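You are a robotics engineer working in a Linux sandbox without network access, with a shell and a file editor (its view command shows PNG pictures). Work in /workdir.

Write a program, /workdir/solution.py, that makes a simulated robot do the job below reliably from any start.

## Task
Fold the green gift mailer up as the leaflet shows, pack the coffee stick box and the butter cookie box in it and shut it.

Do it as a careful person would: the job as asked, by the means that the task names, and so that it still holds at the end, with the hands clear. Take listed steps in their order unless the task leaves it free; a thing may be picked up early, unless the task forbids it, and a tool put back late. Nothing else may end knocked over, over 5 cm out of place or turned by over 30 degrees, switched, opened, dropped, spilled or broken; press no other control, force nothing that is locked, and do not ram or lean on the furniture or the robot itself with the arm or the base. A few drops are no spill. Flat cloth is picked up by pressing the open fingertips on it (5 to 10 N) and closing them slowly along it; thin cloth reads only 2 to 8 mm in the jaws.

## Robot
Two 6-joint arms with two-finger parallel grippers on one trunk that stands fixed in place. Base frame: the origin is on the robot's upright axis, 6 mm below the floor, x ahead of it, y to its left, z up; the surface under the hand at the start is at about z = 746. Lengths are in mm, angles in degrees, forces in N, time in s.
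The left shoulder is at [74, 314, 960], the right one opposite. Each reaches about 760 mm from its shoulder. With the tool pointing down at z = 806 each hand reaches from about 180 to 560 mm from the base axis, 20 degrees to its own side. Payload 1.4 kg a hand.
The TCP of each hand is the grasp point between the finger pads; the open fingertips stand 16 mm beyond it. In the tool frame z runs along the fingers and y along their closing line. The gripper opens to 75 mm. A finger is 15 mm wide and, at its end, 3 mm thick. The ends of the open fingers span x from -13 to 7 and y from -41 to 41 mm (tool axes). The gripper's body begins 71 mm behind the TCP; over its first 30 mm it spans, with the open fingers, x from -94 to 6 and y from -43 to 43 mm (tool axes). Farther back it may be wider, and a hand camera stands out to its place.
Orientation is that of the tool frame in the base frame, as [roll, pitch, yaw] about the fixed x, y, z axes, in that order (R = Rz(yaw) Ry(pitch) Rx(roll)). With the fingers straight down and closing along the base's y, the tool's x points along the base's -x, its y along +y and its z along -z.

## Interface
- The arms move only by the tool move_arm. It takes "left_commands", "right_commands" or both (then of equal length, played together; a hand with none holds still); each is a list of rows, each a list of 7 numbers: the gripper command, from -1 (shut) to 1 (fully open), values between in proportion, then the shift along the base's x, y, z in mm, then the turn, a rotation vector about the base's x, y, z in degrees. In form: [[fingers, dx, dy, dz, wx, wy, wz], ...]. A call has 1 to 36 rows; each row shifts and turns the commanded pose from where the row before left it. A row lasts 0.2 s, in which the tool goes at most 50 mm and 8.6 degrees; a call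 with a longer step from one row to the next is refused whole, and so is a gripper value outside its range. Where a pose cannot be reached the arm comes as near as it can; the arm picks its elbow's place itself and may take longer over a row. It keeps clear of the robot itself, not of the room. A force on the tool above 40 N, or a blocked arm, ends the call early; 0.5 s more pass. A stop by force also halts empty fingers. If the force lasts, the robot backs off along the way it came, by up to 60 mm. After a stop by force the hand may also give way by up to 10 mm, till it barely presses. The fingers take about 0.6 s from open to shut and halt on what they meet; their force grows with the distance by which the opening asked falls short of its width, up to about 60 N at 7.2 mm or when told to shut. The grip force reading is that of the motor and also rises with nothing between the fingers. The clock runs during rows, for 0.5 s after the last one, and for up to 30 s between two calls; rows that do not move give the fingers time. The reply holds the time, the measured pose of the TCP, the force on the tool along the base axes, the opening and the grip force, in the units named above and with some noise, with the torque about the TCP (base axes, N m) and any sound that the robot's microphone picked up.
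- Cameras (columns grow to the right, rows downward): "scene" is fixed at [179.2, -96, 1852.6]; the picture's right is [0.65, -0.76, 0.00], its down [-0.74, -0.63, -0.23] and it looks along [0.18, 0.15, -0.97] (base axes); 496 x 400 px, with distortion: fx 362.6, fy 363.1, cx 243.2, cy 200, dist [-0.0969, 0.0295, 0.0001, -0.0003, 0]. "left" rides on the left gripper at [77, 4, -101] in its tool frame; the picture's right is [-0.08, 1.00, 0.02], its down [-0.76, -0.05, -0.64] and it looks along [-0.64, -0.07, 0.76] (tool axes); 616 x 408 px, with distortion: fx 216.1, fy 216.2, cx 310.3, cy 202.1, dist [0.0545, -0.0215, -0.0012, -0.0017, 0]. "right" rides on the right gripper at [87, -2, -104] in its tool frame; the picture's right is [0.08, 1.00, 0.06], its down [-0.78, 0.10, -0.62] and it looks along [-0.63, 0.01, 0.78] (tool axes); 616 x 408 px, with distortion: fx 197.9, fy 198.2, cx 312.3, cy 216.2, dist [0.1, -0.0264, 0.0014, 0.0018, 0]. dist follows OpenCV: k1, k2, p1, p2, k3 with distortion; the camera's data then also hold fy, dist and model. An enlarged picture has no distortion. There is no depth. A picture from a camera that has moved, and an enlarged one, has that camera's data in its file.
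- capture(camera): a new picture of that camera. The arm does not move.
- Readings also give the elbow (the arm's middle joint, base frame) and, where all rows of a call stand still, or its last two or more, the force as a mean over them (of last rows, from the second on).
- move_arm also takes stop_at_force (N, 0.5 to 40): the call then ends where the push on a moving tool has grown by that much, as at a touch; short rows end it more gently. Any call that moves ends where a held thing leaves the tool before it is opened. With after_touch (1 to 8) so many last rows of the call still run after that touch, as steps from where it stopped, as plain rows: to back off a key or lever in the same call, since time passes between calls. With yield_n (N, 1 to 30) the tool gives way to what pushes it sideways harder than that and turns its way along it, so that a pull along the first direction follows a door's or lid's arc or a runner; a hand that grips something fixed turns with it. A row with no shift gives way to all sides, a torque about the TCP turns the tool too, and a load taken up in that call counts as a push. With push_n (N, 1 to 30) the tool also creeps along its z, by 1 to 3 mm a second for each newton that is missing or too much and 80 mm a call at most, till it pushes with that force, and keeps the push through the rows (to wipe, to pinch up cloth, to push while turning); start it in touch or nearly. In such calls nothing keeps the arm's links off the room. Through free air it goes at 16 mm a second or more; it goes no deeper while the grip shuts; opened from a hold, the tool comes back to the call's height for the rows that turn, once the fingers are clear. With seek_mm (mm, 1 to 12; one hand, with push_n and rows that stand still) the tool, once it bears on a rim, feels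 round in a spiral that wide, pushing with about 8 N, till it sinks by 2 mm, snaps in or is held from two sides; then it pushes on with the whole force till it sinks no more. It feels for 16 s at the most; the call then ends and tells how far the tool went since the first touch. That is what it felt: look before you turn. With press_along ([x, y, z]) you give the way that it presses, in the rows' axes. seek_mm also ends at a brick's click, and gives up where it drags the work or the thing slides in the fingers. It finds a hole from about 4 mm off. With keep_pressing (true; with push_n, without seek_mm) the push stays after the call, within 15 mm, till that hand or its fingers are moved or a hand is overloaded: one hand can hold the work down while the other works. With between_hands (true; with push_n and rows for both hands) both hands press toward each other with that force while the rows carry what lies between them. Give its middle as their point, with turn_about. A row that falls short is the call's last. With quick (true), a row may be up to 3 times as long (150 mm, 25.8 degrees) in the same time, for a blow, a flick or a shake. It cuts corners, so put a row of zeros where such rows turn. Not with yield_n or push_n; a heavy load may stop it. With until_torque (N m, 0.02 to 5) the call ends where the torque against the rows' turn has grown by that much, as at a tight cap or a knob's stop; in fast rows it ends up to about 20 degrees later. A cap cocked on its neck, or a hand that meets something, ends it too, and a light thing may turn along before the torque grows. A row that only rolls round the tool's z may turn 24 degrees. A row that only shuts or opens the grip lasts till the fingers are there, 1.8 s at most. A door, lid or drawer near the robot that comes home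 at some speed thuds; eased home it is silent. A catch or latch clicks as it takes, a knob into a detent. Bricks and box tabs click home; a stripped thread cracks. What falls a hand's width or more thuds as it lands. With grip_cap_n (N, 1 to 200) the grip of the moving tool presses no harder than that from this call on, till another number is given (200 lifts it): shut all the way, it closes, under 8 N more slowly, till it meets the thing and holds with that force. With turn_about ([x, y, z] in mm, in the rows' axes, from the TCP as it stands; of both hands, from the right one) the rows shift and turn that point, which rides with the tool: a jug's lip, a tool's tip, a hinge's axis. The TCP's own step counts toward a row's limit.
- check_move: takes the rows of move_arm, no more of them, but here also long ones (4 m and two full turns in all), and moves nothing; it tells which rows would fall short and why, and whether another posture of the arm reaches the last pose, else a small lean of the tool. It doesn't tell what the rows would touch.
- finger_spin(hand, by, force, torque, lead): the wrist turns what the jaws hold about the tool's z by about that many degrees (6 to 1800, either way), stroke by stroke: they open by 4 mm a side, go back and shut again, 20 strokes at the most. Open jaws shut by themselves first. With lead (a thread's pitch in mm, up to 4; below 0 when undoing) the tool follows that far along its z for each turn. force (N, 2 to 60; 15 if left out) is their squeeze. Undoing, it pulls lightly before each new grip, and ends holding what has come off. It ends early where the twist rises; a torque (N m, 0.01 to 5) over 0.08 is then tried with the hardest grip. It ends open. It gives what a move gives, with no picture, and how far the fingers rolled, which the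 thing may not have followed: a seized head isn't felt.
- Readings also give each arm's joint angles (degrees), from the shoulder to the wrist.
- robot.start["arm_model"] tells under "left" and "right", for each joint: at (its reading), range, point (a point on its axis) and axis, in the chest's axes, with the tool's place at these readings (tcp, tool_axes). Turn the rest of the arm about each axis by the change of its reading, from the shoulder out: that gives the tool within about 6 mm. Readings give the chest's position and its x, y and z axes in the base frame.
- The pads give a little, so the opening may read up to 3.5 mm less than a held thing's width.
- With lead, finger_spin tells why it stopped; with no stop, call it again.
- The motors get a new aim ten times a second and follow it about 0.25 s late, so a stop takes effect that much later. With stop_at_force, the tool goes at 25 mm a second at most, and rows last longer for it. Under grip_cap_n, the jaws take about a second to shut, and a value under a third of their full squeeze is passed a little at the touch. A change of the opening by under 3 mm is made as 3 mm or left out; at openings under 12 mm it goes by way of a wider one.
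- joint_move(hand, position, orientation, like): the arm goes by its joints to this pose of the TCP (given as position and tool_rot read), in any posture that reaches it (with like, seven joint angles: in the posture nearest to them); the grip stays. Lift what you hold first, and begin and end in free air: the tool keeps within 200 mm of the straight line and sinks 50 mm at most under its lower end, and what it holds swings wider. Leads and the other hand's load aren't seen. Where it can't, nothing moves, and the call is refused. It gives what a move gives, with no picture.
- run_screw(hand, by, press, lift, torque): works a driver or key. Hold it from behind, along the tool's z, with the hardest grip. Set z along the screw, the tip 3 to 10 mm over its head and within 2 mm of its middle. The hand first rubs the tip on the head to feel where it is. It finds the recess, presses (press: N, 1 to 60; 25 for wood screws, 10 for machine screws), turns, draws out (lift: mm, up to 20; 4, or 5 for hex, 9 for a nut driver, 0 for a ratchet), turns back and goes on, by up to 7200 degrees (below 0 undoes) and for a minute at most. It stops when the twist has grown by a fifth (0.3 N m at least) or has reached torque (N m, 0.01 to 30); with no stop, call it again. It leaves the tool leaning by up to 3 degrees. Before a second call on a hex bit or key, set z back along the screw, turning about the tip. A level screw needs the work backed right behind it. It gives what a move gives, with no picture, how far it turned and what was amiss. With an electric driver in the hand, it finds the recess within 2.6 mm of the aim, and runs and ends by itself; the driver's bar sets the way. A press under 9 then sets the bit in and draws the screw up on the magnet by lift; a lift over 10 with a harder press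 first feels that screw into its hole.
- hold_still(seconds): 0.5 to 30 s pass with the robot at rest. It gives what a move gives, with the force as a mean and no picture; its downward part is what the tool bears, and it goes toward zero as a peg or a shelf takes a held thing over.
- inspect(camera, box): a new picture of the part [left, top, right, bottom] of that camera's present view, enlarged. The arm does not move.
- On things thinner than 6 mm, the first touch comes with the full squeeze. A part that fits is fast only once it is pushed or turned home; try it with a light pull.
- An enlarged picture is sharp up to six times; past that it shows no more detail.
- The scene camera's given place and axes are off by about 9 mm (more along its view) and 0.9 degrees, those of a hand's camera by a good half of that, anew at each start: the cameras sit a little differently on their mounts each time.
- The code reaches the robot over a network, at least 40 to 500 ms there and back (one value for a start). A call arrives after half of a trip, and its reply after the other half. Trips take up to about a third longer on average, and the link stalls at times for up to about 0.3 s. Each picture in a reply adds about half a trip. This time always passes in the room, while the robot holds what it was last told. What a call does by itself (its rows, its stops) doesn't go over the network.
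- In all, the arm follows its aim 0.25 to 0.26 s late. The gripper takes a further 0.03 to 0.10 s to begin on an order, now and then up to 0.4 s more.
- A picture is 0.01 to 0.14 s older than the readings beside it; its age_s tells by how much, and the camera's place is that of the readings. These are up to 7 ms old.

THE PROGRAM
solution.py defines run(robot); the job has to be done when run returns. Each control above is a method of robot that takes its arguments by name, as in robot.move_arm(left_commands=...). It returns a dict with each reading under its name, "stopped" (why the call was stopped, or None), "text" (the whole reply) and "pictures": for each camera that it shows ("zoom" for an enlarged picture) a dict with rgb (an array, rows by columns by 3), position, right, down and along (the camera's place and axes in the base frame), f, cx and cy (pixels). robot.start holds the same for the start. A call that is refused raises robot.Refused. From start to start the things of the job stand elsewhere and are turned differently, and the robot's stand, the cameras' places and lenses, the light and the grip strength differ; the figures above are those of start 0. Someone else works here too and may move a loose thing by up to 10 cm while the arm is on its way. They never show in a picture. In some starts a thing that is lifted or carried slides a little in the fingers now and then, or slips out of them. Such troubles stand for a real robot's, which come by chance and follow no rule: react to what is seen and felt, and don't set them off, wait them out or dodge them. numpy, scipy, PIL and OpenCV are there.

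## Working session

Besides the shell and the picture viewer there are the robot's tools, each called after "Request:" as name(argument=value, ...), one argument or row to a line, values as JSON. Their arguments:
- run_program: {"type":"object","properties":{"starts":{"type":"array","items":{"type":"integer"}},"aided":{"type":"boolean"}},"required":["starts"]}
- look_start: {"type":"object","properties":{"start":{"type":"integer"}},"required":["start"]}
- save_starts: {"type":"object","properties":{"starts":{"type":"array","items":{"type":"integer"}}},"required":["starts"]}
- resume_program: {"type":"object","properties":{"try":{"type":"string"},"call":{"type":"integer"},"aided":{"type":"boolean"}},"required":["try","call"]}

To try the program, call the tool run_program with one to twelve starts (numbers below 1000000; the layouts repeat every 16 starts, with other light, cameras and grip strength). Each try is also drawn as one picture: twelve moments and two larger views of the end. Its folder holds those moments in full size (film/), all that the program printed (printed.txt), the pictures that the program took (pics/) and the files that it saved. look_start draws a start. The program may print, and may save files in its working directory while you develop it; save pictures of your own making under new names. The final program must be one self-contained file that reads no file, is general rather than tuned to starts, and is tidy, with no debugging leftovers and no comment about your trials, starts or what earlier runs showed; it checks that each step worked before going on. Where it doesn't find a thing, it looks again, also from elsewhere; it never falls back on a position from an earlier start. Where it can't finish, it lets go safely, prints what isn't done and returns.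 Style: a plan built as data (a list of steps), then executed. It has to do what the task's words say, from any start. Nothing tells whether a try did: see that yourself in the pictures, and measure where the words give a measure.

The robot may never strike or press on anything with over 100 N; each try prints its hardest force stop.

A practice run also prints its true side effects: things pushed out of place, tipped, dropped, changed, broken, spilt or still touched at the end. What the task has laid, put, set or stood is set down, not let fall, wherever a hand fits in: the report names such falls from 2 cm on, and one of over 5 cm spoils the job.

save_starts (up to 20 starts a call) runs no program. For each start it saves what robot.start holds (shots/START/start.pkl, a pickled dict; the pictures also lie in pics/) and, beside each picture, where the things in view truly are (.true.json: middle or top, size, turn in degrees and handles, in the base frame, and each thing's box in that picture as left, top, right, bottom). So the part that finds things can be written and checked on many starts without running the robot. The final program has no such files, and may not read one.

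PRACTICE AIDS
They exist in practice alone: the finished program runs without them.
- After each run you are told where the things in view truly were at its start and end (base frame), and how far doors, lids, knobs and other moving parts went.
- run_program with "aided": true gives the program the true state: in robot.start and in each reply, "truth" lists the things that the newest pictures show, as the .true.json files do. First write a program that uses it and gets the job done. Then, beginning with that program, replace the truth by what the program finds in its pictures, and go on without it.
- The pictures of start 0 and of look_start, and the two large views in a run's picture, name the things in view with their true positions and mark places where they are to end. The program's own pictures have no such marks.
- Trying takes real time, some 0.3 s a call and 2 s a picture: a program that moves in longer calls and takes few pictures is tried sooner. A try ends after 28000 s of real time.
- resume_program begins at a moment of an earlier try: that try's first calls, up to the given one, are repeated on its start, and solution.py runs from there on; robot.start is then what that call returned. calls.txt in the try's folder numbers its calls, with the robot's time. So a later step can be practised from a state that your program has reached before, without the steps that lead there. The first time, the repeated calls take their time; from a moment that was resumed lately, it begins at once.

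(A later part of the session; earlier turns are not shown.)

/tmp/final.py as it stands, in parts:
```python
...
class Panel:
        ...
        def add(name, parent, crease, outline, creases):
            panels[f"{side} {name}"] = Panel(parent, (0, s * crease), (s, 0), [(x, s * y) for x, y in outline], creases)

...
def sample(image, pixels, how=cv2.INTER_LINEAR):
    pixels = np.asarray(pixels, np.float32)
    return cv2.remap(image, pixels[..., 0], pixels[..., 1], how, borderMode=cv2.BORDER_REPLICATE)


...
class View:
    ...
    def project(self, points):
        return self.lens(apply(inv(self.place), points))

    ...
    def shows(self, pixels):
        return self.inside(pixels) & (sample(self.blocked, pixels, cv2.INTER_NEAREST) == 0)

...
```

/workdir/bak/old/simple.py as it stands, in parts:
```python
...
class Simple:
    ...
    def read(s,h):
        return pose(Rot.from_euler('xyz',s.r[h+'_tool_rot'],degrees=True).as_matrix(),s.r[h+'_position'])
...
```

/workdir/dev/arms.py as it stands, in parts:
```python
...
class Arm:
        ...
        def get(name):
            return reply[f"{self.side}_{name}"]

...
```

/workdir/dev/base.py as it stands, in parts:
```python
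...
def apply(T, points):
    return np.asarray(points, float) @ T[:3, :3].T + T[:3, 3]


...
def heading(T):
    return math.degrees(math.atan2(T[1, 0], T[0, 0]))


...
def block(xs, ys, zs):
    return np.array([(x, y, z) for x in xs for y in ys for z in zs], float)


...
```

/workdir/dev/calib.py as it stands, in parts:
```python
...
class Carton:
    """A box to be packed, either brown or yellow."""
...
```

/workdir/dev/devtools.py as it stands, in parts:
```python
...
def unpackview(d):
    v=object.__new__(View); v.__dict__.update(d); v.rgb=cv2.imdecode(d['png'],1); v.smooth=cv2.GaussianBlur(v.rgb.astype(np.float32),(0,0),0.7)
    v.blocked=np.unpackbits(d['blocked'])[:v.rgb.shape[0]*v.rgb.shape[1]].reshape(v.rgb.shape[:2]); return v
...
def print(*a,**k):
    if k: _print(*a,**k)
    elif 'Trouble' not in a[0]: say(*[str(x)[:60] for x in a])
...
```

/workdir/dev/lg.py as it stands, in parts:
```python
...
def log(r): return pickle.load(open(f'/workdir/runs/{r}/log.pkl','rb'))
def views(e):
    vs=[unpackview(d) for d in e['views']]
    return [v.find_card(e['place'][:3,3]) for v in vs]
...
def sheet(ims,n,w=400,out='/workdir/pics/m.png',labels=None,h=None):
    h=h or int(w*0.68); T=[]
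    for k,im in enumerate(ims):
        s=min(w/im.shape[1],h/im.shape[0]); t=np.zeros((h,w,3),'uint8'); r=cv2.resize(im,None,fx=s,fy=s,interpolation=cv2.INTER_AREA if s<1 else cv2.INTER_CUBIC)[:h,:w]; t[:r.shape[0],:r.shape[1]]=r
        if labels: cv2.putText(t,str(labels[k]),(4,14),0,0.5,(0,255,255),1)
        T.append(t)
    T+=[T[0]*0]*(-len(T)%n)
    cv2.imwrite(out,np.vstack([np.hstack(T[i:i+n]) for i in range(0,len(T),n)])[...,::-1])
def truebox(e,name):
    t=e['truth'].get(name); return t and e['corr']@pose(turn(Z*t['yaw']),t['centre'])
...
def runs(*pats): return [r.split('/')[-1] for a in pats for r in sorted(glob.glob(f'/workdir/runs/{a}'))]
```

```bash
cd /workdir; cat dev/calib.py
```

```text
# ---------------------------------------------------------------- finding the blank and calibrating on it

BEFORE = vec(420, 0, 744)
LOW, HIGH = vec(0, -780, 0), vec(960, 780, 0)


def best_cover(votes, outlines, cell, yaws):
    """Where on a map from above flat outlines cover the most votes, with none in a rim round them, and how well (1 at best)."""
    middle = (np.vstack(outlines).min(0) + np.vstack(outlines).max(0)) / 2
    radius = int(np.linalg.norm(np.vstack(outlines) - middle, axis=1).max() / cell) + 5
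    votes, best = np.pad(votes.astype(np.float32), radius), (None, -np.inf)
    for yaw in yaws:
        T = pose(turn(Z * yaw)) @ pose(p=-middle)
        shape = np.zeros((2 * radius + 1,) * 2, np.uint8)
        for outline in outlines:
            fill(shape, apply(T, outline)[:, 1::-1] / cell + radius)
        template = (2.0 * shape - cv2.dilate(shape, disc(4))).astype(np.float32)
        _, score, _, (column, row) = cv2.minMaxLoc(cv2.matchTemplate(votes, template / np.abs(template).sum(), cv2.TM_CCORR))
        if score > best[1]:
            best = (pose(p=LOW + cell * vec(row, column, 0)) @ T, score)
    return best


def spot_blank(view):
    """The flat blank's rough pose in one picture, and how well it fits."""
    card, valid = view.from_above(view.find_card(BEFORE).card, BEFORE[2], LOW, HIGH, 5)
    place, score = best_cover((2.0 * card - 1) * valid, [panel.outline for panel in PANELS.values()], 5, range(-180, 180, 4))
    return pose(p=BEFORE * Z) @ place, score


def fit_to_blank(view, place):
    """Corrects a view's place by the flat blank that it shows. Gives the share of edges that fit, and the certainty."""
    sighting = Sighting([view.find_card(place[:3, 3])], place, {})
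    sighting.search({}, False)
    view.place = place @ inv(sighting.place) @ view.place
    return fit_camera(view, frames(place, {}), [15, 15, 15, 4, 4, 4])


def find_fingertip(view, tip, root, contrast):
    """The pixel of the dark finger's end near `tip`, if it stands before something plain; `root` lies farther up the finger."""
    length = np.linalg.norm(tip - root)
    ahead = (tip - root) / length
    across = vec(-ahead[1], ahead[0])
    a, b = length * np.mgrid[-1.2:0.9:0.01, -1.2:1.2:0.01]
    light = sample(view.smooth, tip + a[..., None] * ahead + b[..., None] * across)[..., 1]
    darkest, ground = np.percentile(light, (4, 60))
    count, labels, stats, _ = cv2.connectedComponentsWithStats((light < (darkest + ground) / 2).astype(np.uint8))
    if count < 2 or ground < darkest + contrast:
        return None
    finger = labels == 1 + stats[1:, cv2.CC_STAT_AREA].argmax()
    end = a[finger].max()
    if end > 0.7 * length or not finger[0].any() or np.ptp(b[finger & (a > end - 0.25 * length)]) > 0.6 * length:
        return None
    return tip + end * ahead + b[finger & (a > end - 0.1 * length)].mean() * across


def agreeing(rays):
    """The largest group of these rays that point the same way."""
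    return max(([b for b in rays if np.linalg.norm(a - b) < 0.003] for a in rays), key=len, default=[])


def place_eye(body, side, retries):
    """Finds the camera's place on a hand from where it sees the open fingertips. Tells whether it saw both."""
    arm, rays = body.arms[side], ([], [])
    tips = np.array([(5.6, s * (WIDE / 2 + 1.1), 15.6) for s in (1, -1)])
    for x, y in ((400, 480), (420, 420), (370, 400), (420, 340), (350, 320), (400, 260), (330, 470), (420, 550), (350, 550)):
        point = (x - 20 * retries, sign(side) * (y + 30 * retries), 890)
        body.travel(890, **{side: Station(tip_at(point, vec(sin(-8), 0, -cos(-8))), WIDE)})
        body.wait(0.5)
        view = body.view(side, apply(arm.tool, tips))
        view.place = arm.eye
        for found, tip, root in zip(rays, view.project(tips), view.project(tips - 22 * Z)):
            pixel = find_fingertip(view, tip, root, 60 - 17 * retries)
            if pixel is not None:
                found.append(unit(arm.eye[:3, :3] @ view.rays(pixel)[0]))
        if all(len(agreeing(found)) >= 3 for found in rays):
            break
    if not all(rays):
        return False
    flat = [np.eye(3) - np.outer(ray, ray) for ray in (unit(np.median(agreeing(found), 0)) for found in rays)]
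    place = np.linalg.solve(sum(flat), sum(F @ tip for F, tip in zip(flat, tips)))
    say('EYE', side, place - arm.eye[:3, 3], np.linalg.norm(flat[0] @ (tips[0] - place)), (x, y), arm.opening, [(len(r), round(140 * float(np.ptp([unit(v) for v in r], axis=0).max()), 1)) for r in rays])
    if np.linalg.norm(flat[0] @ (tips[0] - place)) > 2 or np.linalg.norm(place - arm.eye[:3, 3]) > 22:
        return False
    arm.eye[:3, 3] = place
    return True


def parked(body, side):
    """The resting place at which an arm hides the least of the work from the scene camera."""
    def shown(T):
        view = copy.copy(body.cameras["scene"])
        view.block(body.arms[side].pieces(T), 5)
        return view.from_above(view.blocked, BEFORE[2], BEFORE - 200, BEFORE + 250, 10)[1].mean() - T[0, 3] / 3000

    return Station(max((tip_at((x, sign(side) * 480, 930)) for x in (250, 400)), key=shown))


def overlooking(side, forward):
    """High over the table, with the fingers turned forward by so many degrees."""
    return Station(tip_at((290 + forward, sign(side) * 190, 950), vec(sin(forward), 0, -cos(forward))), WIDE)


def looking_poses(arm, place, count, seed):
    """Poses over the blank, with the camera toward it, that differ as much as possible in what they tell."""
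    rng, poses = np.random.default_rng(seed), []
    outline = apply(place, np.vstack([panel.points[panel.cut] for panel in PANELS.values()]))
    hand = np.vstack(hand_pieces(WIDE) + CAMERA_PIECES + [block((-75, 0), (-35, 35), (-260,))])
    for _ in range(2500):
        point = apply(place, (rng.uniform(-110, 130), sign(arm.side) * rng.uniform(-40, 170), rng.uniform(60, 130)))
        R = turn((rng.uniform(-45, 45), rng.uniform(-40, 35), 0)) @ turn(Z * rng.uniform(-150, 150))
        T = tip_at(point, R @ -Z, R @ -X)
        q, parts = apply(inv(T @ arm.eye), outline), apply(T, hand)
        shown = (np.abs(q[:, 0]) < 1.2 * q[:, 2]) & (q[:, 1] > -0.85 * q[:, 2]) & (q[:, 1] < 0.3 * q[:, 2])
        if (shown.mean() > 0.55 and parts[:, 2].min() > place[2, 3] + 45 and parts[:, 0].min() > 200
                and apply(inv(place), parts)[:, 0].max() < 260):
            q, miss = arm.chain.solve(T, EASY)
            if miss < 0.5 and (q > arm.chain.low + 10).all() and (q < arm.chain.high - 10).all() and q[2] > 45:
                poses.append((T, q, arm.terms(q) * vec(2, 2, 2, 8, 8, 8)[:, None]))
        if len(poses) == 70:
            break
    chosen, certainty = [], np.diag(arm.SPREAD ** -2)
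    for _ in range(min(count, len(poses))):
        T, q, A = poses.pop(int(np.argmax([np.linalg.slogdet(certainty + A.T @ A)[1] for _, _, A in poses])))
        chosen.append((T, q))
        certainty = certainty + A.T @ A
    route, q = [], arm.q
    while chosen:
        T, q = chosen.pop(int(np.argmin([np.linalg.norm(to - q) for _, to in chosen])))
        route.append(T)
    return route


def calibrate(body, side, place, count, retries):
    """Learns one arm's errors from its camera's pictures of the flat blank. Tells whether most of them agree."""
    arm = body.arms[side]
    arm.sights = []
    for T in looking_poses(arm, place, count, 1 + retries):
        body.travel(place[2, 3] + 85, **{side: Station(T, WIDE)})
        body.wait(0.5)
        view = body.view(side)
        expected = view.place
        share, certainty = fit_to_blank(view, place)
        say(' cal', side, share, twist_between(expected @ inv(arm.eye), view.place @ inv(arm.eye)))
        if share > 0.35 and (not arm.sights or np.linalg.norm(twist_between(expected, view.place)) < 30):
            arm.sights.append((view.place, certainty, arm.q, arm.reading))
            arm.learn()
    while arm.sights:
        misfits = arm.learn()
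        say('misfits', np.array(misfits))
        if max(misfits) < 9:
            break
        arm.sights.pop(int(np.argmax(misfits)))
    return len(arm.sights) >= 0.6 * count


# ---------------------------------------------------------------- the table and the two boxes

class Carton:
    """A box to be packed, either brown or yellow."""

    def __init__(self, name, size, colour):
        self.name, self.size, self.colour = name, vec(*size), colour
        self.place = self.lost_at = self.print = self.side = self.inside = None
        self.packed = False

    def lose(self):
        if self.place is not None:
            self.place, self.lost_at = None, self.place[:3, 3]

    def corners(self, place, margin=0.0):
        return apply(place, block((-1, 1), (-1, 1), (-1, 1)) * (self.size / 2 + vec(margin, margin, 0)))

    def rim(self, place):
        return apply(place, block(np.linspace(-1, 1, 7), (-1, 1), (0,)) * self.size / 2)

    def grips(self):
        """Poses of the tool, in the box's frame, that take it across its width; the best come first."""
        return [pose(R, (5 - self.size[2] / 2) * Z - R @ CORNER) for lean in (10, 20, 0, 30, 40) for way in (1, -1)
                for R in [attitude(way * X, lean)]]

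    def outline_fit(self, views, place):
        """For each of the box's four sides, how well the pictures show an edge there with nothing beyond it (up to 1)."""
        scores, counts = np.zeros(4), np.full(4, 0.5)
        for view in views:
            pixels = view.project(self.corners(place))
            a = cv2.convexHull(pixels.astype(np.float32), returnPoints=False)[:, 0]
            b, share = np.roll(a, -1), np.linspace(0.1, 0.9, 9)[:, None, None]
            a, b = a[a // 2 != b // 2], b[a // 2 != b // 2]
            along = pixels[b] - pixels[a]
            normal = along[:, ::-1] * (1, -1) / (np.linalg.norm(along, axis=1)[:, None] + 1e-6)
            lines = [pixels[a] + share * along + step * normal for step in (-1.3, 1.3, 3.9, 6.5)]
            steps = np.linalg.norm(np.diff([np.log(sample(view.smooth, line) + 12) for line in lines], axis=0), axis=-1)
            seen = view.shows(lines[0]) & view.shows(lines[-1])
            sides = np.where(a // 4 == b // 4, a // 4, 2 + a // 2 % 2)
            scores += np.bincount(sides, ((steps[0] - steps[1:].max(0)) / (steps.max(0) + 0.06) * seen).sum(0), 4)
            counts += np.bincount(sides, seen.sum(0), 4)
        return scores / counts

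    def fit(self, views, place, heights=(0,)):
        """The pose near the given one at which the box's outline fits the pictures best, and how well its weaker sides do."""
        def worth(tried):
            return self.outline_fit(views, tried).sum()

        found, sight = [], place[:3, 3] - views[0].place[:3, 3]
        for height in heights:
            tried = pose(p=sight * height / sight[2]) @ place
            for shifts in (block((0,), range(-12, 13, 2), range(-8, 9, 2)), block(range(-20, 21), (0,), (0,))):
                tried = max((tried @ pose(turn(Z * yaw), (x, y, 0)) for x, y, yaw in shifts), key=worth)
            found.append(climb(worth, tried, (2, 1, 0.5)))
        place, _ = max(found, key=lambda best: best[1])
        return place, np.sort(self.outline_fit(views, place))[:2].mean()

    def top(self, view, place, margin=-2):
        """The fine detail that a picture shows on the box's top and in a margin round it, with a pixel for each mm."""
        x, y = np.meshgrid(*(np.arange(-half, half + 0.1) for half in self.size[:2] / 2 + margin), indexing="ij")
        pixels = view.project(apply(place, np.stack([x, y, np.full(x.shape, self.size[2] / 2)], -1)))
        light = np.log(sample(view.smooth, pixels)[..., :2].mean(2) + 12)
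        detail = cv2.GaussianBlur(light, (0, 0), 1) - cv2.GaussianBlur(light, (0, 0), 2)
        return detail / (np.sqrt(cv2.GaussianBlur(detail ** 2, (0, 0), 3)) + 0.005) * view.shows(pixels)

    def match(self, view, place):
        """The pose, within 3 cm of the given one, at which a picture shows the box's print, and how well (up to 1)."""
        def likeness(tried):
            _, score, _, (y, x) = cv2.minMaxLoc(cv2.matchTemplate(self.top(view, tried, 28), self.print, cv2.TM_CCORR_NORMED))
            return tried @ pose(p=(x - 30, y - 30, 0)), score

        for changes in (block((0, 180), range(-40, 41, 4), (0,)), block((0,), range(-2, 3), range(-6, 7, 2))):
            place, score = max((likeness(place @ pose(turn(Z * (a + b)), Z * height)) for a, b, height in changes),
                               key=lambda found: found[1])
        return place, score

    def colour_at(self, views, place):
        """Whether a box at this pose looks brown or yellow against the table."""
        spots = apply(place, block(np.linspace(-0.8, 0.8, 15), np.linspace(-0.6, 0.6, 5), (1,)) * self.size / 2)
        lacking = np.zeros(3)
        for view in views:
            around = cv2.morphologyEx(view.smooth, cv2.MORPH_CLOSE, np.ones((101, 101)))
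            pixels = view.project(spots)[None]
            lacking += (1 - (sample(view.smooth, pixels) + 3) / (sample(around, pixels) + 3))[view.shows(pixels)].sum(0)
        _, green, blue = lacking
        return "brown" if green > 0.61 * blue else "yellow"

    def outline_map(self, edges, yaw, cell):
        """For each spot of a map of edges, how well all four sides of the box's top show round it (up to 2)."""
        ends = self.corners(pose(turn(Z * yaw)))[[4, 6, 2, 0], 1::-1] / cell + 24
        across = cv2.GaussianBlur((edges * np.exp(-2j * np.radians(yaw))).real, (0, 0), 0.7)
        sides = []
        for k in range(4):
            line = cv2.line(np.zeros((49, 49), np.uint8), *np.round(16 * ends[[k, k - 3]]).astype(int), 255, 1, cv2.LINE_AA, 4)
            sides.append((-1) ** k * cv2.filter2D(across, -1, line / line.sum()))
        return np.min(sides, 0) + np.mean(sides, 0)

    def find(self, views, table, retries):
        """Looks for the box all over a table of the given height. Near where it was lost, a fainter outline will do."""
        edges = edge_map(views, table + self.size[2], 3)
        maps = np.array([self.outline_map(edges, yaw, 3) for yaw in range(0, 180, 4)])
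        worth = maps.max(0)
        for _ in range(6):
            _, score, _, (column, row) = cv2.minMaxLoc(worth)
            cv2.circle(worth, (column, row), 13, -2, -1)
            place = pose(turn(Z * 4 * maps[:, row, column].argmax()), LOW + (3 * row, 3 * column, table + self.size[2] / 2))
            say('box', self.name, place[:3, 3], heading(place), score)
            near = self.lost_at is not None and np.linalg.norm(place[:3, 3] - self.lost_at) < 150
            if score > (0.5 if near else 0.65) - 0.03 * min(retries, 3) and self.colour_at(views, place) == self.colour:
                self.place = place
                return True
        return False


def edge_map(views, height, cell):
    """The edges that pictures agree on in a level plane, as complex numbers whose phase is twice their normal's direction."""
    total = seen = 0
    for view in views:
        light, valid = view.from_above(np.log(view.smooth + 12), height, LOW, HIGH, cell)
        dx, dy = np.gradient(light, axis=(0, 1))
        edges, valid = ((dx + 1j * dy) ** 2).sum(2), cv2.erode(valid.astype(np.uint8), disc(1))
        total, seen = total + valid * edges / (np.abs(edges) + 0.0036), seen + valid
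    return total / (seen + 0.5)


class Table:
    """A map of how far each spot of the table lies from its edge and from what else stands on it."""
    CELL = 3.0

    def __init__(self, views, place, cartons):
        self.shape = views[0].from_above(views[0].card, 0, LOW, HIGH, self.CELL)[1].shape
        blank = self.drawn([apply(place, panel.outline) for panel in PANELS.values()])
        ring = cv2.dilate(blank, disc(9)) > cv2.dilate(blank, disc(5))
        bare, rough = np.zeros(self.shape), np.zeros(self.shape)
        for view in views:
            colours, valid = view.from_above(view.smooth, place[2, 3] - HALF, LOW, HIGH, self.CELL)
            colours = cv2.GaussianBlur(np.log(colours + 8), (0, 0), 1)
            slope = np.hypot(*np.gradient(colours, axis=(0, 1))).mean(2)
            plain = cv2.morphologyEx((valid & (slope < 0.02)).astype(np.uint8), cv2.MORPH_OPEN, disc(3))
            count, labels = cv2.connectedComponents(plain, connectivity=4)
            bright = colours.mean(2) > np.log(view.white + 8).mean() - 0.22
            beside = np.bincount(labels[ring & bright], minlength=count) > 0.06 * ring.sum()
            bare += beside[labels] & (labels > 0)
            rough += valid & (slope >= 0.02)
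        loose = blank | self.drawn([carton.corners(carton.place, 6) for carton in cartons])
        free = ((bare > 0) & (2 * bare >= rough)).astype(np.uint8) | loose
        free |= cv2.morphologyEx(free, cv2.MORPH_CLOSE, disc(8)) & cv2.dilate(loose, disc(12))
        self.room = self.distances(free)

    def distances(self, free):
        return self.CELL * (cv2.distanceTransform(free, cv2.DIST_L2, 5) - cv2.distanceTransform(1 - free, cv2.DIST_L2, 5))

    def cells(self, points):
        return (points - LOW)[..., 1::-1] / self.CELL

    def drawn(self, outlines):
        mask = np.zeros(self.shape, np.uint8)
        for outline in outlines:
            fill(mask, self.cells(outline))
        return mask

    def lack(self, points, wanted, room=None):
        """By how much the worst of these points has less room round it than wanted."""
        return max(0.0, wanted - float(sample(self.room if room is None else room, self.cells(points)[None]).min()))

    def crowding(self, place):
        """How badly the flat blank would overhang the table's edge or meet other things."""
        far = np.vstack([PANELS[name].outline for name in ("tuck", "left wing", "right wing")] + [block((55,), (-225, 225), (0,))])
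        return (2 * self.lack(apply(place, far), 6) + 2 * self.lack(apply(place, PANELS["floor"].outline), 6)
                + 0.1 * self.lack(apply(place, block((-125,), (-30,), (0,))), 0))

    def work_place(self, wanted):
        """The pose of the blank, as square and as near to the wanted place as the room round it allows."""
        def worth(tried):
            x, y, yaw = off = vec(*(tried[:3, 3] - wanted)[:2], heading(tried))
            beyond_reach = max(x + 0.64 * abs(y) - 70, x + abs(y) - 65, -32 - x, 4.4 * abs(yaw) - 58 - x, 0)
            return -self.crowding(tried) - np.sum((off / (14, 22, 4)) ** 2) / 2 - beyond_reach

        rough = (slid(pose(p=wanted), *off) for off in block(range(-32, 65, 8), range(-90, 91, 15), range(-9, 10, 3)))
        return climb(worth, max(rough, key=worth), (4, 2))[0]

    def way(self, place, goal):
        """Poses, some 15 mm apart, on the clearest of a few curves from one pose of the blank to another."""
        twist = twist_between(place, goal)
        shares = np.linspace(0, 1, 2 + int((np.linalg.norm(twist[:3]) + 2.3 * abs(twist[5])) / 15))
        ways = [[slid(nudged(place, twist * k), 4 * k * (1 - k) * x, 0, 4 * k * (1 - k) * yaw) for k in shares]
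                for x in (0, -15, 15, -30) for yaw in (0, -8, 8)]
        return min(ways, key=lambda way: round(max(self.crowding(T) for T in way) / 6))

    def apart_from(self, way, angles, things):
        """A map of the distance from the mailer on its way, from where the hands will work on it and from some things."""
        swept = [apply(T, PANELS[name].outline) for place in way for name, T in frames(place, angles).items()]
        return self.distances(1 - self.drawn(swept + [apply(way[-1], block((-70, 40), (-270, 270), (0,)))] + things))
```

```bash
cd /workdir; cat dev/arms.py
```

```text
# ---------------------------------------------------------------- the arms

TIP = vec(0, 0, 16)
WIDE = 75.0
EASY = vec(0, 30, 100, 45, 90, 0)
CAMERA_PIECES = [block((-15, 85), (-7, 7), (-126, -110)), block((66, 104), (-17, 17), (-124, -86))]
SHOULDER_BEAM = block((-50, 160), (-400, 400), (780, 850))


class Trouble(Exception):
    """A step did not work."""


def carried(R, offset):
    """Turns a twist in the axes R, about a point `offset` short of the tool, into the tool's own twist."""
    A = np.zeros((6, 6))
    A[:3, :3] = A[3:, 3:] = R
    A[:3, 3:] = np.radians(np.cross(R.T, offset)).T
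    return A


def between(a, b, share):
    """The pose part way from a to b, with the fingertips on a straight line."""
    R = turn(turn_of(b[:3, :3] @ a[:3, :3].T) * share) @ a[:3, :3]
    return pose(R, (1 - share) * apply(a, TIP) + share * apply(b, TIP) - R @ TIP)


def rows_needed(a, b, speed, spin=7.0):
    far = max(np.linalg.norm(b[:3, 3] - a[:3, 3]), np.linalg.norm(apply(b, TIP) - apply(a, TIP)))
    return max(1, math.ceil(far / speed - 1e-6), math.ceil(np.linalg.norm(twist_between(a, b)[3:]) / spin - 1e-6))


class Station:
    """Where a hand is to be: its pose, its opening (None keeps it) and the force with which a point of it pushes."""

    def __init__(self, T, gap=None, force=(0, 0, 0), point=TIP):
        self.T, self.gap = T, gap
        self.push = np.r_[force, cross(T[:3, :3] @ np.asarray(point, float), force)]

    def toward(self, goal, share):
        gap = self.gap if goal.gap is None else self.gap + (goal.gap - self.gap) * share
        station = Station(between(self.T, goal.T, share), gap)
        station.push = self.push + (goal.push - self.push) * share
        return station

    def path_to(self, goal, count):
        return [self.toward(goal, k / count) for k in range(1, count + 1)]

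    def raised(self, level):
        return Station(pose(p=Z * max(0, level - apply(self.T, TIP)[2])) @ self.T, self.gap)

    def rows_to(self, goal, speed):
        """The rows that it takes to the goal. The soft joints need some 6 mm of command for each newton."""
        return max(rows_needed(self.T, goal.T, speed), math.ceil(abs(self.toward(goal, 1).gap - self.gap) / 25),
                   math.ceil(np.linalg.norm((goal.push - self.push)[:3] * vec(6, 6, 2.5)) / max(speed, 16) - 1e-6))


class Arm:
    """One arm. Its readings are corrected by a linear model of its errors, which is learnt from pictures."""
    SPREAD = np.r_[[2.0] * 6, [1.5] * 3, [0.7] * 3, [18.0] * 3, [1.5] * 3, 0.15, 0.15, 0.6, 1.2, [0.8] * 6]
    STIFFNESS = vec(80, 80, 80, 10, 10, 10) * 1000

    def __init__(self, start, side):
        self.side, self.chain = side, Chain(start, side)
        self.errors, self.sights = np.zeros(len(self.SPREAD)), []
        self.update(start)
        self.eye = inv(self.reading) @ View(start["pictures"][side]).place
        self.sent, self.station, self.trim = self.reading, Station(self.reading, WIDE), np.zeros(6)

    @property
    def aim(self):
        return self.station.T

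    def update(self, reply):
        def get(name):
            return reply[f"{self.side}_{name}"]

        self.reading = pose(Rot.from_euler("xyz", get("tool_rot"), degrees=True).as_matrix(), get("position"))
        self.q = np.array(get("joint angles"))[Chain.USED]
        self.opening = get("opening")

    def terms(self, q):
        """How the tool's pose changes with each error: joint zeros, hand, mount, sag and joint scales."""
        T, J = self.chain.jacobian(q)
        _, points, directions = self.chain.forward(q)
        weights = [((points[1] + points[2]) / 2, 12, 1), ((points[2] + points[3]) / 2, 9, 2), (points[3], 4, 2),
                   (apply(T, (-44, 0, -170)), 7, 4), (apply(T, (-40, 0, -90)), 7, 5)]
        load = [sum(directions[j] @ cross(p - points[j], -Z) * w for p, w, last in weights if last >= j) / 1000
                for j in range(6)]
        return np.hstack([J, carried(T[:3, :3], np.zeros(3)), carried(np.eye(3), T[:3, 3] - vec(400, 0, 750)),
                          (J * load)[:, 1:5], J * (q - EASY) / 100])

    def learn(self):
        """Works the errors out from the sights: where the camera was, how surely, and what the arm read. Gives their misfits."""
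        equations = []
        for seen, certainty, q, reading in self.sights:
            tool = seen @ inv(self.eye)
            A = carried(np.eye(3), tool[:3, 3] - seen[:3, 3])
            doubt = 0.15 * A @ np.linalg.inv(certainty + 1e-4 * np.eye(6)) @ A.T + np.diag([0.16] * 3 + [0.01] * 3)
            equations.append((self.terms(q), np.linalg.inv(doubt), twist_between(reading, tool)))
        self.errors = np.linalg.solve(np.diag(self.SPREAD ** -2) + sum(A.T @ W @ A for A, W, _ in equations),
                                      sum(A.T @ W @ off for A, W, off in equations))
        return [math.sqrt((off - A @ self.errors) @ W @ (off - A @ self.errors)) for A, W, off in equations]

    @property
    def tool(self):
        return nudged(self.reading, self.terms(self.q) @ self.errors)

    def order_for(self, station, q):
        """The pose to command so that the tool stands and pushes as the station says, and its joint angles."""
        q, _ = self.chain.solve(station.T, q)
        q, miss = self.chain.solve(nudged(station.T, -self.terms(q) @ self.errors), q)
        if miss > 50:
            raise Trouble(f"the {self.side} hand cannot follow its way")
        _, J = self.chain.jacobian(q)
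        torque = np.degrees(J[:3]).T @ station.push[:3] + J[3:].T @ station.push[3:]
        for share in (1, 0.9, 0.8, 0.7):
            bent = q + self.trim + share * np.degrees(torque / self.STIFFNESS)
            order = self.chain.forward(np.clip(bent, self.chain.low, self.chain.high))[0]
            if clears_robot(order, 4):
                break
        return order, q

    def rows(self, path):
        """The rows of a call that goes through these stations."""
        rows, sent, q = [], self.sent, self.q
        for station in path:
            order, q = self.order_for(station, q)
            step = twist_between(sent, order)
            step /= max(1, np.linalg.norm(step[:3]) / 49, np.linalg.norm(step[3:]) / 8.4)
            sent = nudged(sent, step)
            rows.append([float(np.clip(2 * station.gap / WIDE - 1, -1, 1)), *step.tolist()])
        return rows

    def advance(self, rows, station, short):
        """Notes that these rows were played, the last one short by so much."""
        steps = np.array(rows)[:, 1:]
        steps[-1] *= max(0, 1 - short / max(np.linalg.norm(steps[-1, :3]), 1))
        for step in steps:
            self.sent = nudged(self.sent, step)
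        self.station = station

    def compliance(self):
        """How far the fingertips give way, in mm for each newton."""
        T, points, directions = self.chain.forward(self.q)
        J = np.cross(directions, apply(T, TIP) - points).T
        return (J / self.STIFFNESS) @ J.T

    def reaches(self, T, margin=3):
        q, _ = self.chain.solve(T, EASY)
        q, miss = self.chain.solve(nudged(T, -self.terms(q) @ self.errors), q)
        return miss < 0.5 and (q > self.chain.low + margin).all() and (q < self.chain.high - margin).all()

    def inward(self, point):
        """The level way from a point to the shoulder."""
        return (apply(self.chain.chest, self.chain.point[0]) - point) * (1, 1, 0)

    def above(self, station, level, q):
        """A station raised to a level, and drawn toward the shoulder as far as the reach demands; and its joint angles."""
        for back in range(0, 151, 15):
            raised = Station(pose(p=back * unit(self.inward(station.T[:3, 3]))) @ station.T, station.gap).raised(level)
            angles, miss = self.chain.solve(raised.T, q)
            if miss < 3 and angles[2] > 35:
                return raised, angles
        raised = station.raised(level)
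        return raised, self.chain.solve(raised.T, q)[0]

    def route(self, goal, level):
        """Stations that go up to a level, swing over by turning the joints evenly, and go down to the goal."""
        goal = self.station.toward(goal, 1)
        if rows_needed(self.aim, goal.T, 25) == 1:
            return self.station.path_to(goal, self.station.rows_to(goal, 25))
        (up, first), (over, last) = self.above(self.station, level, self.q), self.above(goal, level, EASY)
        count = up.rows_to(over, 45)
        while True:
            swing = [Station(self.chain.forward(first + (last - first) * k / count)[0], goal.gap).raised(level)
                     for k in range(1, count)] + [over]
            if count > 90 or all(rows_needed(a.T, b.T, 46, 7.8) == 1 for a, b in zip([up] + swing, swing)):
                break
            count += 1 + count // 8
        return self.station.path_to(up, self.station.rows_to(up, 30)) + swing + over.path_to(goal, over.rows_to(goal, 25))

    def pieces(self, tool):
        """The arm and hand as convex pieces in the base frame, with the tool at this pose."""
        _, points, directions = self.chain.forward(self.chain.solve(tool, self.q)[0])
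        out = sign(self.side) * directions[4]
        wrist = points[4] - out * ((points[4] - points[3]) @ out)
        ball = np.array([unit((x, y, z)) for x in (-1, 0, 1) for y in (-1, 0, 1) for z in (-1, 0, 1) if x or y or z])
        bend = points[2] + 60 * unit(cross(points[3] - points[2], cross(Z, points[3] - points[0])))
        links = [(points[0] - 70 * Z, points[1], 55), (points[1], points[2], 48), (points[2], bend, 48), (bend, points[3], 45),
                 (points[3], points[4], 42), (wrist, wrist + 65 * out, 38)]
        return ([np.vstack([a + r * ball, b + r * ball]) for a, b, r in links]
                + [apply(tool, piece) for piece in hand_pieces(self.opening) + CAMERA_PIECES])


class Body:
    """Both arms and the cameras."""

    def __init__(self, robot):
        self.robot = robot
        self.arms = {side: Arm(robot.start, side) for side in SIDES}
        self.cameras = {name: View(robot.start["pictures"][name]) for name in (*SIDES, "scene")}
        self.clicks = 0

    def play(self, paths, most=None, **options):
        """Plays, for each hand named, a list of stations, one for each row.

        A hand that pushes gets nowhere, so its rows go in calls too short to count as blocked."""
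        count = max(len(path) for path in paths.values())
        paths = {side: path + path[-1:] * (count - len(path)) for side, path in paths.items()}
        most = most or (2 if any(station.push.any() for path in paths.values() for station in path) else 36)
        first = 0
        while first < count:
            first += self.call({side: path[first:first + most] for side, path in paths.items()}, options)

    def call(self, paths, options):
        """Makes one call and tells how many of its rows are done. A stop drops what both hands were told."""
        rows = {side: self.arms[side].rows(path) for side, path in paths.items()}
        reply = self.robot.move_arm(**{f"{side}_commands": rows[side] for side in paths}, **options)
        self.take(reply)
        why = reply["stopped"] or next((f"{key}: {text}" for key, text in reply.items() if "out of reach" in key), "")
        ended, short = re.search(r"row (\d+)", why), re.search(r"(\w+) hand.*short by ([\d.]+)", why)
        for side, path in paths.items():
            done = int(ended[1]) if ended else len(path)
            self.arms[side].advance(rows[side][:done], path[:done][-1], float(short[2]) if short and short[1] == side else 0)
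        if reply["stopped"]:
            idle = {side: [arm.station] for side, arm in self.arms.items() if side not in paths}
            for arm in self.arms.values():
                arm.sent, arm.station = arm.reading, Station(arm.tool, arm.station.gap)
            if "held thing left" in why:
                if idle:
                    self.move(**idle)
                return done - 1
        if why:
            raise Trouble(f"a move ended early: {why}")
        return done

    def wait(self, seconds):
        self.take(self.robot.hold_still(seconds=seconds))

    def take(self, reply):
        self.reply = reply  # dev
        self.clicks += reply.get("heard", "").count("click")
        for arm in self.arms.values():
            arm.update(reply)

    def move(self, speed=20.0, squeeze=None, **ways):
        """Takes the hands named through their stations together, at up to `speed` mm a row."""
        paths = {side: [self.arms[side].station] for side in ways}
        for k in range(max(len(way) for way in ways.values())):
            goals = {side: way[min(k, len(way) - 1)] for side, way in ways.items()}
            count = max(paths[side][-1].rows_to(goal, speed) for side, goal in goals.items())
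            for side, goal in goals.items():
                paths[side] += paths[side][-1].path_to(goal, count)
        self.play({side: path[1:] for side, path in paths.items()}, **({"grip_cap_n": squeeze} if squeeze else {}))

    def travel(self, level, **goals):
        """Takes free hands up till their fingertips are at a level, over to their stations and down."""
        paths = {side: self.arms[side].route(goal, level) for side, goal in goals.items()}
        for side in goals:
            self.arms[side].trim = np.zeros(6)
        self.play(paths)

    def settle(self, *sides, within=0.8, tries=3):
        """Trims the commands of hands in free air till they stand where they are aimed."""
        for _ in range(tries):
            sides = [side for side in sides
                     if np.abs(apply(self.arms[side].tool, TIP) - apply(self.arms[side].aim, TIP)).max() > within]
            if not sides:
                return
            for side in sides:
                arm = self.arms[side]
                J = arm.chain.jacobian(arm.q)[1] * vec(1, 1, 1, 0.7, 0.7, 0.7)[:, None]
                off = twist_between(arm.tool, arm.aim) * vec(1, 1, 1, 0.7, 0.7, 0.7)
                step = np.linalg.solve(J.T @ J + 0.1 * np.eye(6), J.T @ off)
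                arm.trim = np.clip(arm.trim + 0.85 * step, -2.5, 2.5)
            self.move(**{side: [self.arms[side].station] for side in sides})

    def view(self, camera, points=None):
        """A new picture, enlarged to show just these points if any are given."""
        whole, own = self.cameras[camera], self.arms.get(camera)
        if own:
            whole.place = own.tool @ own.eye
        if points is None:
            view = View(self.robot.capture(camera=camera)["pictures"][camera])
        else:
            pixels = whole.project(points)
            low = np.clip(pixels.min(0) - 28, 0, whole.size - 56)
            box = [*low.tolist(), *np.clip(pixels.max(0) + 28, low + 56, whole.size).tolist()]
            view = View(self.robot.inspect(camera=camera, box=[round(v) for v in box])["pictures"]["zoom"])
        view.place = whole.place
        view.block([apply(own.tool, piece) for piece in hand_pieces(own.opening)] if own else [SHOULDER_BEAM], 5)
        for arm in self.arms.values():
            if arm is not own:
                view.block(arm.pieces(arm.tool), 5)
        return view


def clears_robot(T, margin):
    """Whether the hand keeps off the robot's front with the tool at this pose."""
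    points = apply(T, np.vstack(hand_pieces(WIDE) + CAMERA_PIECES))
    return np.maximum(points[:, 0] - 170, points[:, 2] - 860).min() > margin


def other(side):
    return SIDES[side == "left"]


def sign(side):
    return 1 if side == "left" else -1


def tip_at(point, z=-Z, x=-X, tip=TIP):
    """The tool's pose with its fingers along z, its camera toward x and the given point of the hand at `point`."""
    R = axes(z, x)
    return pose(R, np.asarray(point, float) - R @ np.asarray(tip, float))
```

```bash
cd /workdir; cat > /tmp/a.py <<'E'
exec(open('/workdir/dev/lg.py').read())
for r,out in (('073_start224','m'),('073_start236','m2')):
    es=[e for e in log(r) if e['tag']=='survey']
    e=es[0]; vs=views(e)
    for n in ('coffee stick box','butter cookie box'):
        P=truebox(e,n); print(r,n,None if P is None else (P[:3,3].round(),round(heading(P))), e['truth'].get(n,{}).get('size'))
    ims=[]
    for v in vs:
        im=v.rgb.copy(); im[v.blocked>0]=(im[v.blocked>0]*0.6).astype('uint8')
        ims.append(im)
    sheet(ims,3,616,f'/workdir/pics/{out}.png')
E
python3 /tmp/a.py; grep -E 'box' runs/073_start224/out.txt | head -20;  grep -E 'box' runs/073_start236/out.txt | head -8
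```

```text
073_start224 coffee stick box (array([509., 395., 752.]), 156) [125.0, 46.0, 19.0]
073_start224 butter cookie box (array([ 466., -266.,  752.]), 88) [115.0, 44.0, 19.0]
073_start236 coffee stick box (array([383., 552., 752.]), 104) [125.0, 46.0, 19.0]
073_start236 butter cookie box (array([ 455., -107.,  752.]), 8) [115.0, 44.0, 19.0]
[97] box coffee stick box [507. 393. 752.] 156.0 1.18
[97] box butter cookie box [ 465. -264.  752.] 88.0 1.0
[97] box butter cookie box [507. 393. 752.] 156.0 0.81
[97] box butter cookie box [801. -93. 752.] 88.0 0.55
[97] box butter cookie box [489. 357. 752.] 156.0 0.47
[97] box butter cookie box [804. 201. 752.] 72.0 0.44
[97] box butter cookie box [798.  36. 752.] 80.0 0.44
[108] box coffee stick box [507. 393. 752.] 156.0 1.2
[108] box butter cookie box [ 465. -264.  752.] 88.0 1.0
[108] box butter cookie box [507. 393. 752.] 156.0 0.79
[108] box butter cookie box [801. -90. 752.] 88.0 0.53
[108] box butter cookie box [489. 357. 752.] 156.0 0.48
[108] box butter cookie box [798.  36. 752.] 76.0 0.43
[108] box butter cookie box [804. 201. 752.] 72.0 0.43
[119] box coffee stick box [507. 393. 752.] 156.0 1.21
[119] box butter cookie box [ 465. -264.  752.] 88.0 0.98
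[119] box butter cookie box [507. 393. 752.] 156.0 0.82
[119] box butter cookie box [801. -93. 752.] 88.0 0.52
[119] box butter cookie box [489. 357. 752.] 156.0 0.46
[119] box butter cookie box [804. 201. 752.] 72.0 0.44
[97] box coffee stick box [ 450. -105.  752.] 8.0 1.19
[97] box coffee stick box [747.  63. 752.] 112.0 0.33
[97] box coffee stick box [384. 552. 752.] 104.0 0.33
[97] box coffee stick box [690. 231. 752.] 84.0 0.3
[97] box coffee stick box [237. 243. 752.] 108.0 0.3
[97] box coffee stick box [ 456. -762.  752.] 96.0 0.28
[108] box coffee stick box [ 450. -105.  752.] 8.0 1.17
[108] box coffee stick box [384. 552. 752.] 104.0 0.34
```

View /workdir/pics/m.png

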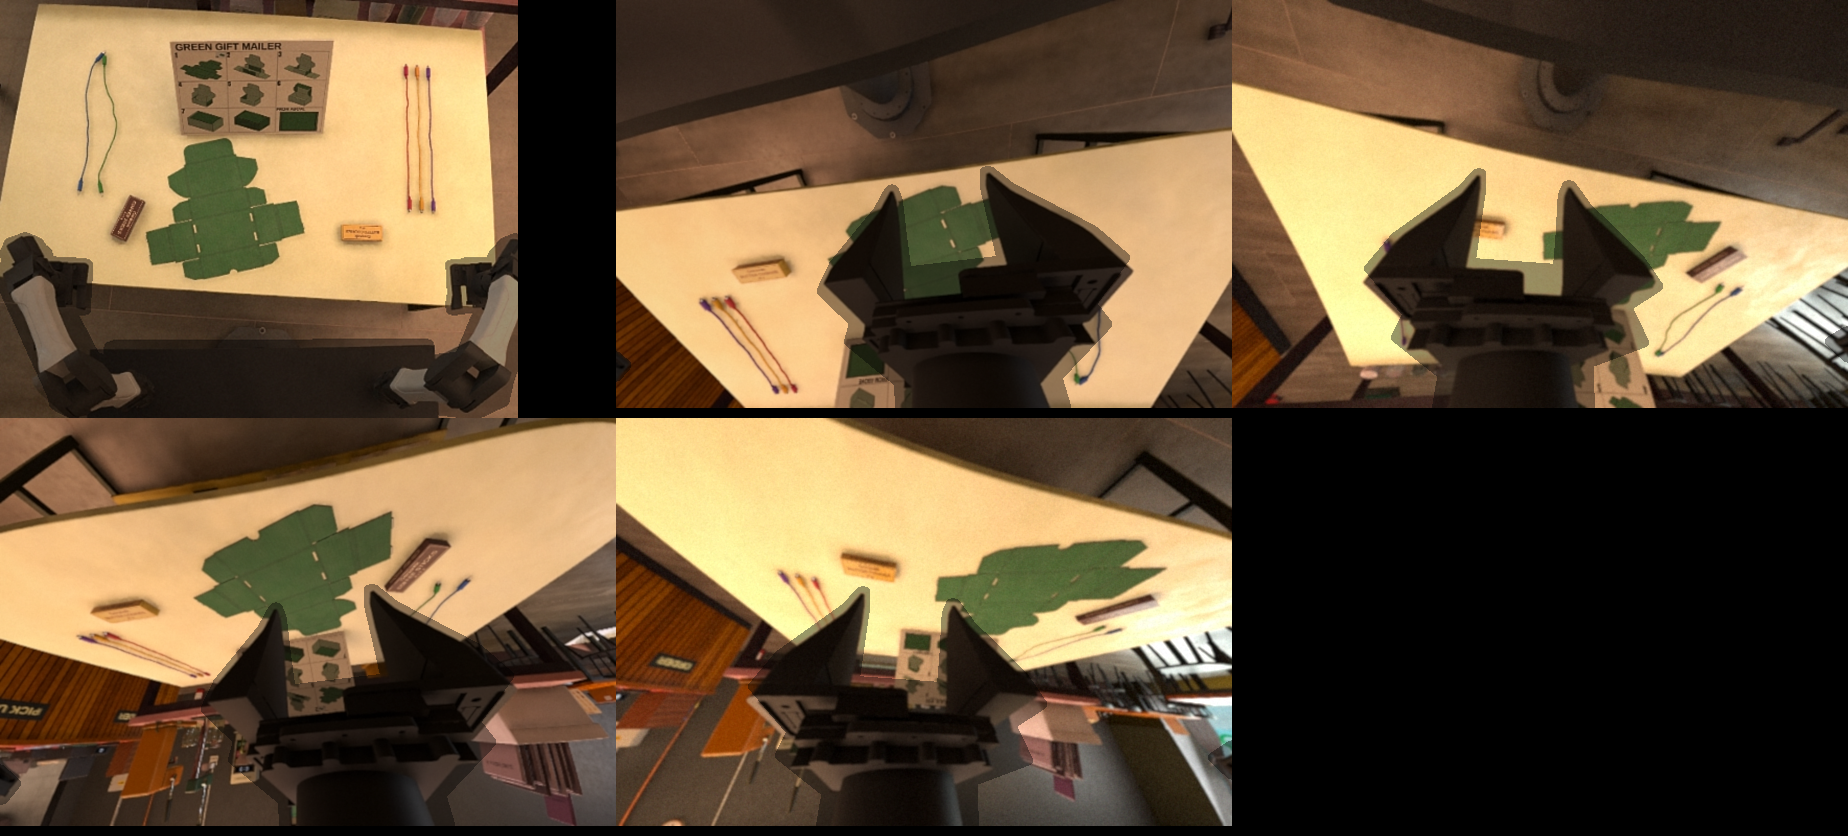

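View /workdir/pics/m2.png

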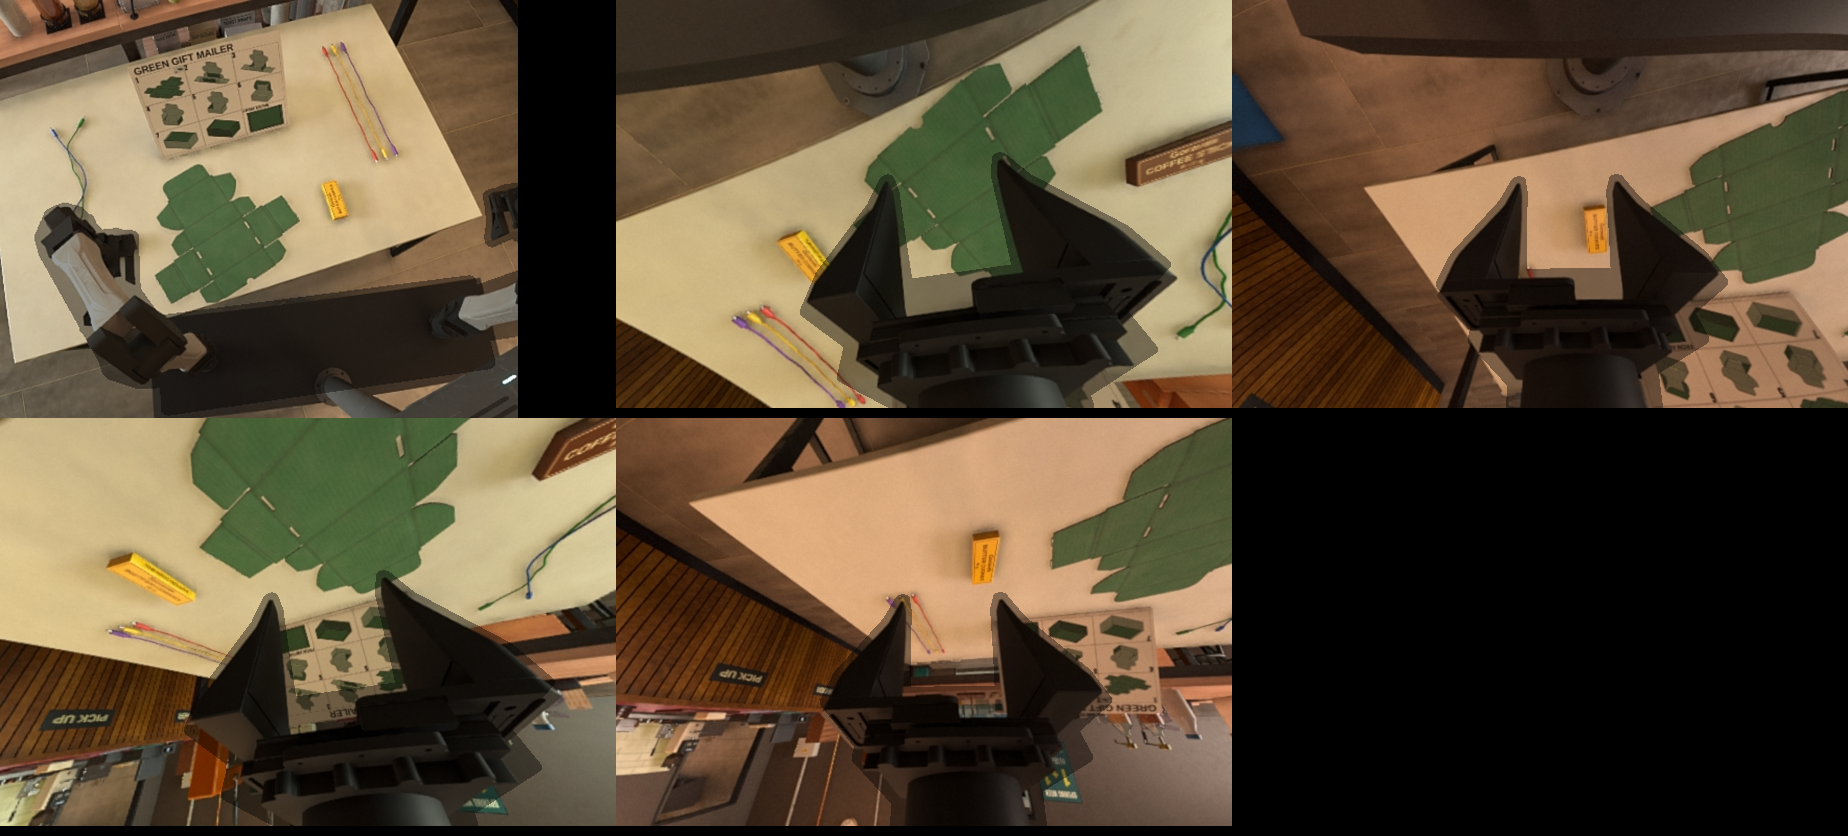

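```bash
cd /workdir; cat > /tmp/col.py <<'E'
exec(open('/workdir/dev/lg.py').read())
import os
seen=set(); DATA=[]
for r in runs('05[2-9]_*','06*','073*')[::-1]:
    if not os.path.exists(f'/workdir/runs/{r}/log.pkl'): continue
    try: L=log(r)
    except Exception as x: continue
    for e in L:
        if e['tag'] in('survey','refind') and e['corr'] is not None:
            key=(r.split('start')[1],e['tag'],e['n'] if e['tag']=='refind' else 0)
            if key in seen: continue
            seen.add(key); DATA.append((r,e))
pickle.dump(DATA,open('/tmp/surveys.pkl','wb'))
print(len(DATA), sum(e['tag']=='survey' for r,e in DATA))
E
time python3 /tmp/col.py
cat > /tmp/col2.py <<'E'
exec(open('/workdir/dev/lg.py').read())
DATA=pickle.load(open('/tmp/surveys.pkl','rb'))
C={"coffee": Carton("coffee stick box", (125, 46, 19), "brown"),"cookie": Carton("butter cookie box", (115, 44, 19), "yellow")}
R=[]
for r,e in DATA:
    vs=[unpackview(d) for d in e['views']]; row={}
    ar=[cv2.morphologyEx(view.smooth, cv2.MORPH_CLOSE, np.ones((101, 101))) for view in vs]
    for k,c in C.items():
        P=truebox(e,c.name)
        if P is None: continue
        spots = apply(P, block(np.linspace(-0.8, 0.8, 15), np.linspace(-0.6, 0.6, 5), (1,)) * c.size / 2)
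        L=[]
        for view,around in zip(vs,ar):
            pixels = view.project(spots)[None]
            L.append((1 - (sample(view.smooth, pixels) + 3) / (sample(around, pixels) + 3))[view.shows(pixels)])
        row[k]=L
    R.append((r,e['tag'],e['n'],row))
pickle.dump(R,open('/tmp/col2.pkl','wb'))
for k in C:
    A=np.array([np.vstack(row[k]).mean(0) for r,t,n,row in R if k in row and len(np.vstack(row[k]))]); N=[(r,t) for r,t,n,row in R if k in row and len(np.vstack(row[k]))]
    for nm,v in (('g/b',A[:,1]/A[:,2]),('r',A[:,0]),('g',A[:,1]),('b',A[:,2]),('g-.3b',A[:,1]-.3*A[:,2])):
        o=np.argsort(v); print(k,nm,'low',[(N[i][0][-3:],N[i][1][0],round(v[i],2)) for i in o[:4]],'med',round(np.median(v),2),'high',[(N[i][0][-3:],N[i][1][0],round(v[i],2)) for i in o[-4:]])
E
time python3 /tmp/col2.py | sed 's/np.float[0-9]*//g'
```

```text
74 51
coffee g/b low [('109', 's', (0.67)), ('t56', 's', (0.67)), ('223', 's', (0.68)), ('104', 's', (0.68))] med 0.87 high [('t85', 's', (1.01)), ('t85', 'r', (1.02)), ('t90', 's', (1.17)), ('224', 's', (1.22))]
coffee r low [('t56', 's', (0.13)), ('223', 's', (0.14)), ('t86', 's', (0.16)), ('100', 's', (0.16))] med 0.34 high [('t91', 'r', (0.52)), ('t91', 's', (0.52)), ('235', 'r', (0.55)), ('235', 'r', (0.56))]
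coffee g low [('t56', 's', (0.19)), ('104', 's', (0.22)), ('223', 's', (0.23)), ('t73', 's', (0.24))] med 0.44 high [('t56', 'r', (0.62)), ('t75', 'r', (0.64)), ('235', 'r', (0.65)), ('235', 'r', (0.65))]
coffee b low [('t90', 's', (0.25)), ('t63', 's', (0.29)), ('t88', 's', (0.29)), ('t56', 's', (0.29))] med 0.51 high [('t75', 'r', (0.74)), ('t56', 'r', (0.77)), ('235', 'r', (0.81)), ('235', 'r', (0.81))]
coffee g-.3b low [('t56', 's', (0.11)), ('104', 's', (0.12)), ('223', 's', (0.13)), ('t73', 's', (0.15))] med 0.28 high [('t81', 's', (0.4)), ('235', 'r', (0.4)), ('235', 'r', (0.41)), ('t75', 'r', (0.42))]
cookie g/b low [('109', 's', (0.12)), ('t86', 's', (0.12)), ('t61', 's', (0.13)), ('t56', 'r', (0.13))] med 0.26 high [('t85', 'r', (0.54)), ('t85', 'r', (0.54)), ('t85', 'r', (0.54)), ('224', 's', (0.63))]
cookie r low [('t66', 's', (0.02)), ('t75', 'r', (0.02)), ('t75', 'r', (0.02)), ('t75', 's', (0.02))] med 0.06 high [('t91', 's', (0.18)), ('103', 's', (0.2)), ('235', 'r', (0.35)), ('235', 'r', (0.35))]
cookie g low [('109', 's', (0.07)), ('t61', 's', (0.07)), ('t86', 's', (0.07)), ('t49', 's', (0.07))] med 0.14 high [('t87', 's', (0.29)), ('t99', 's', (0.29)), ('235', 'r', (0.35)), ('235', 'r', (0.35))]
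cookie b low [('t92', 's', (0.33)), ('t97', 's', (0.38)), ('101', 's', (0.39)), ('t66', 's', (0.41))] med 0.6 high [('t58', 's', (0.79)), ('235', 'r', (0.79)), ('235', 'r', (0.79)), ('t63', 's', (0.79))]
cookie g-.3b low [('t63', 's', (-0.13)), ('t58', 's', (-0.13)), ('235', 's', (-0.12)), ('104', 's', (-0.11))] med -0.02 high [('235', 'r', (0.11)), ('235', 'r', (0.11)), ('t87', 's', (0.12)), ('224', 's', (0.14))]
real	0m2.642s
user	0m0.840s
sys	0m1.199s

real	0m5.241s
user	0m5.350s
sys	0m0.096s
```

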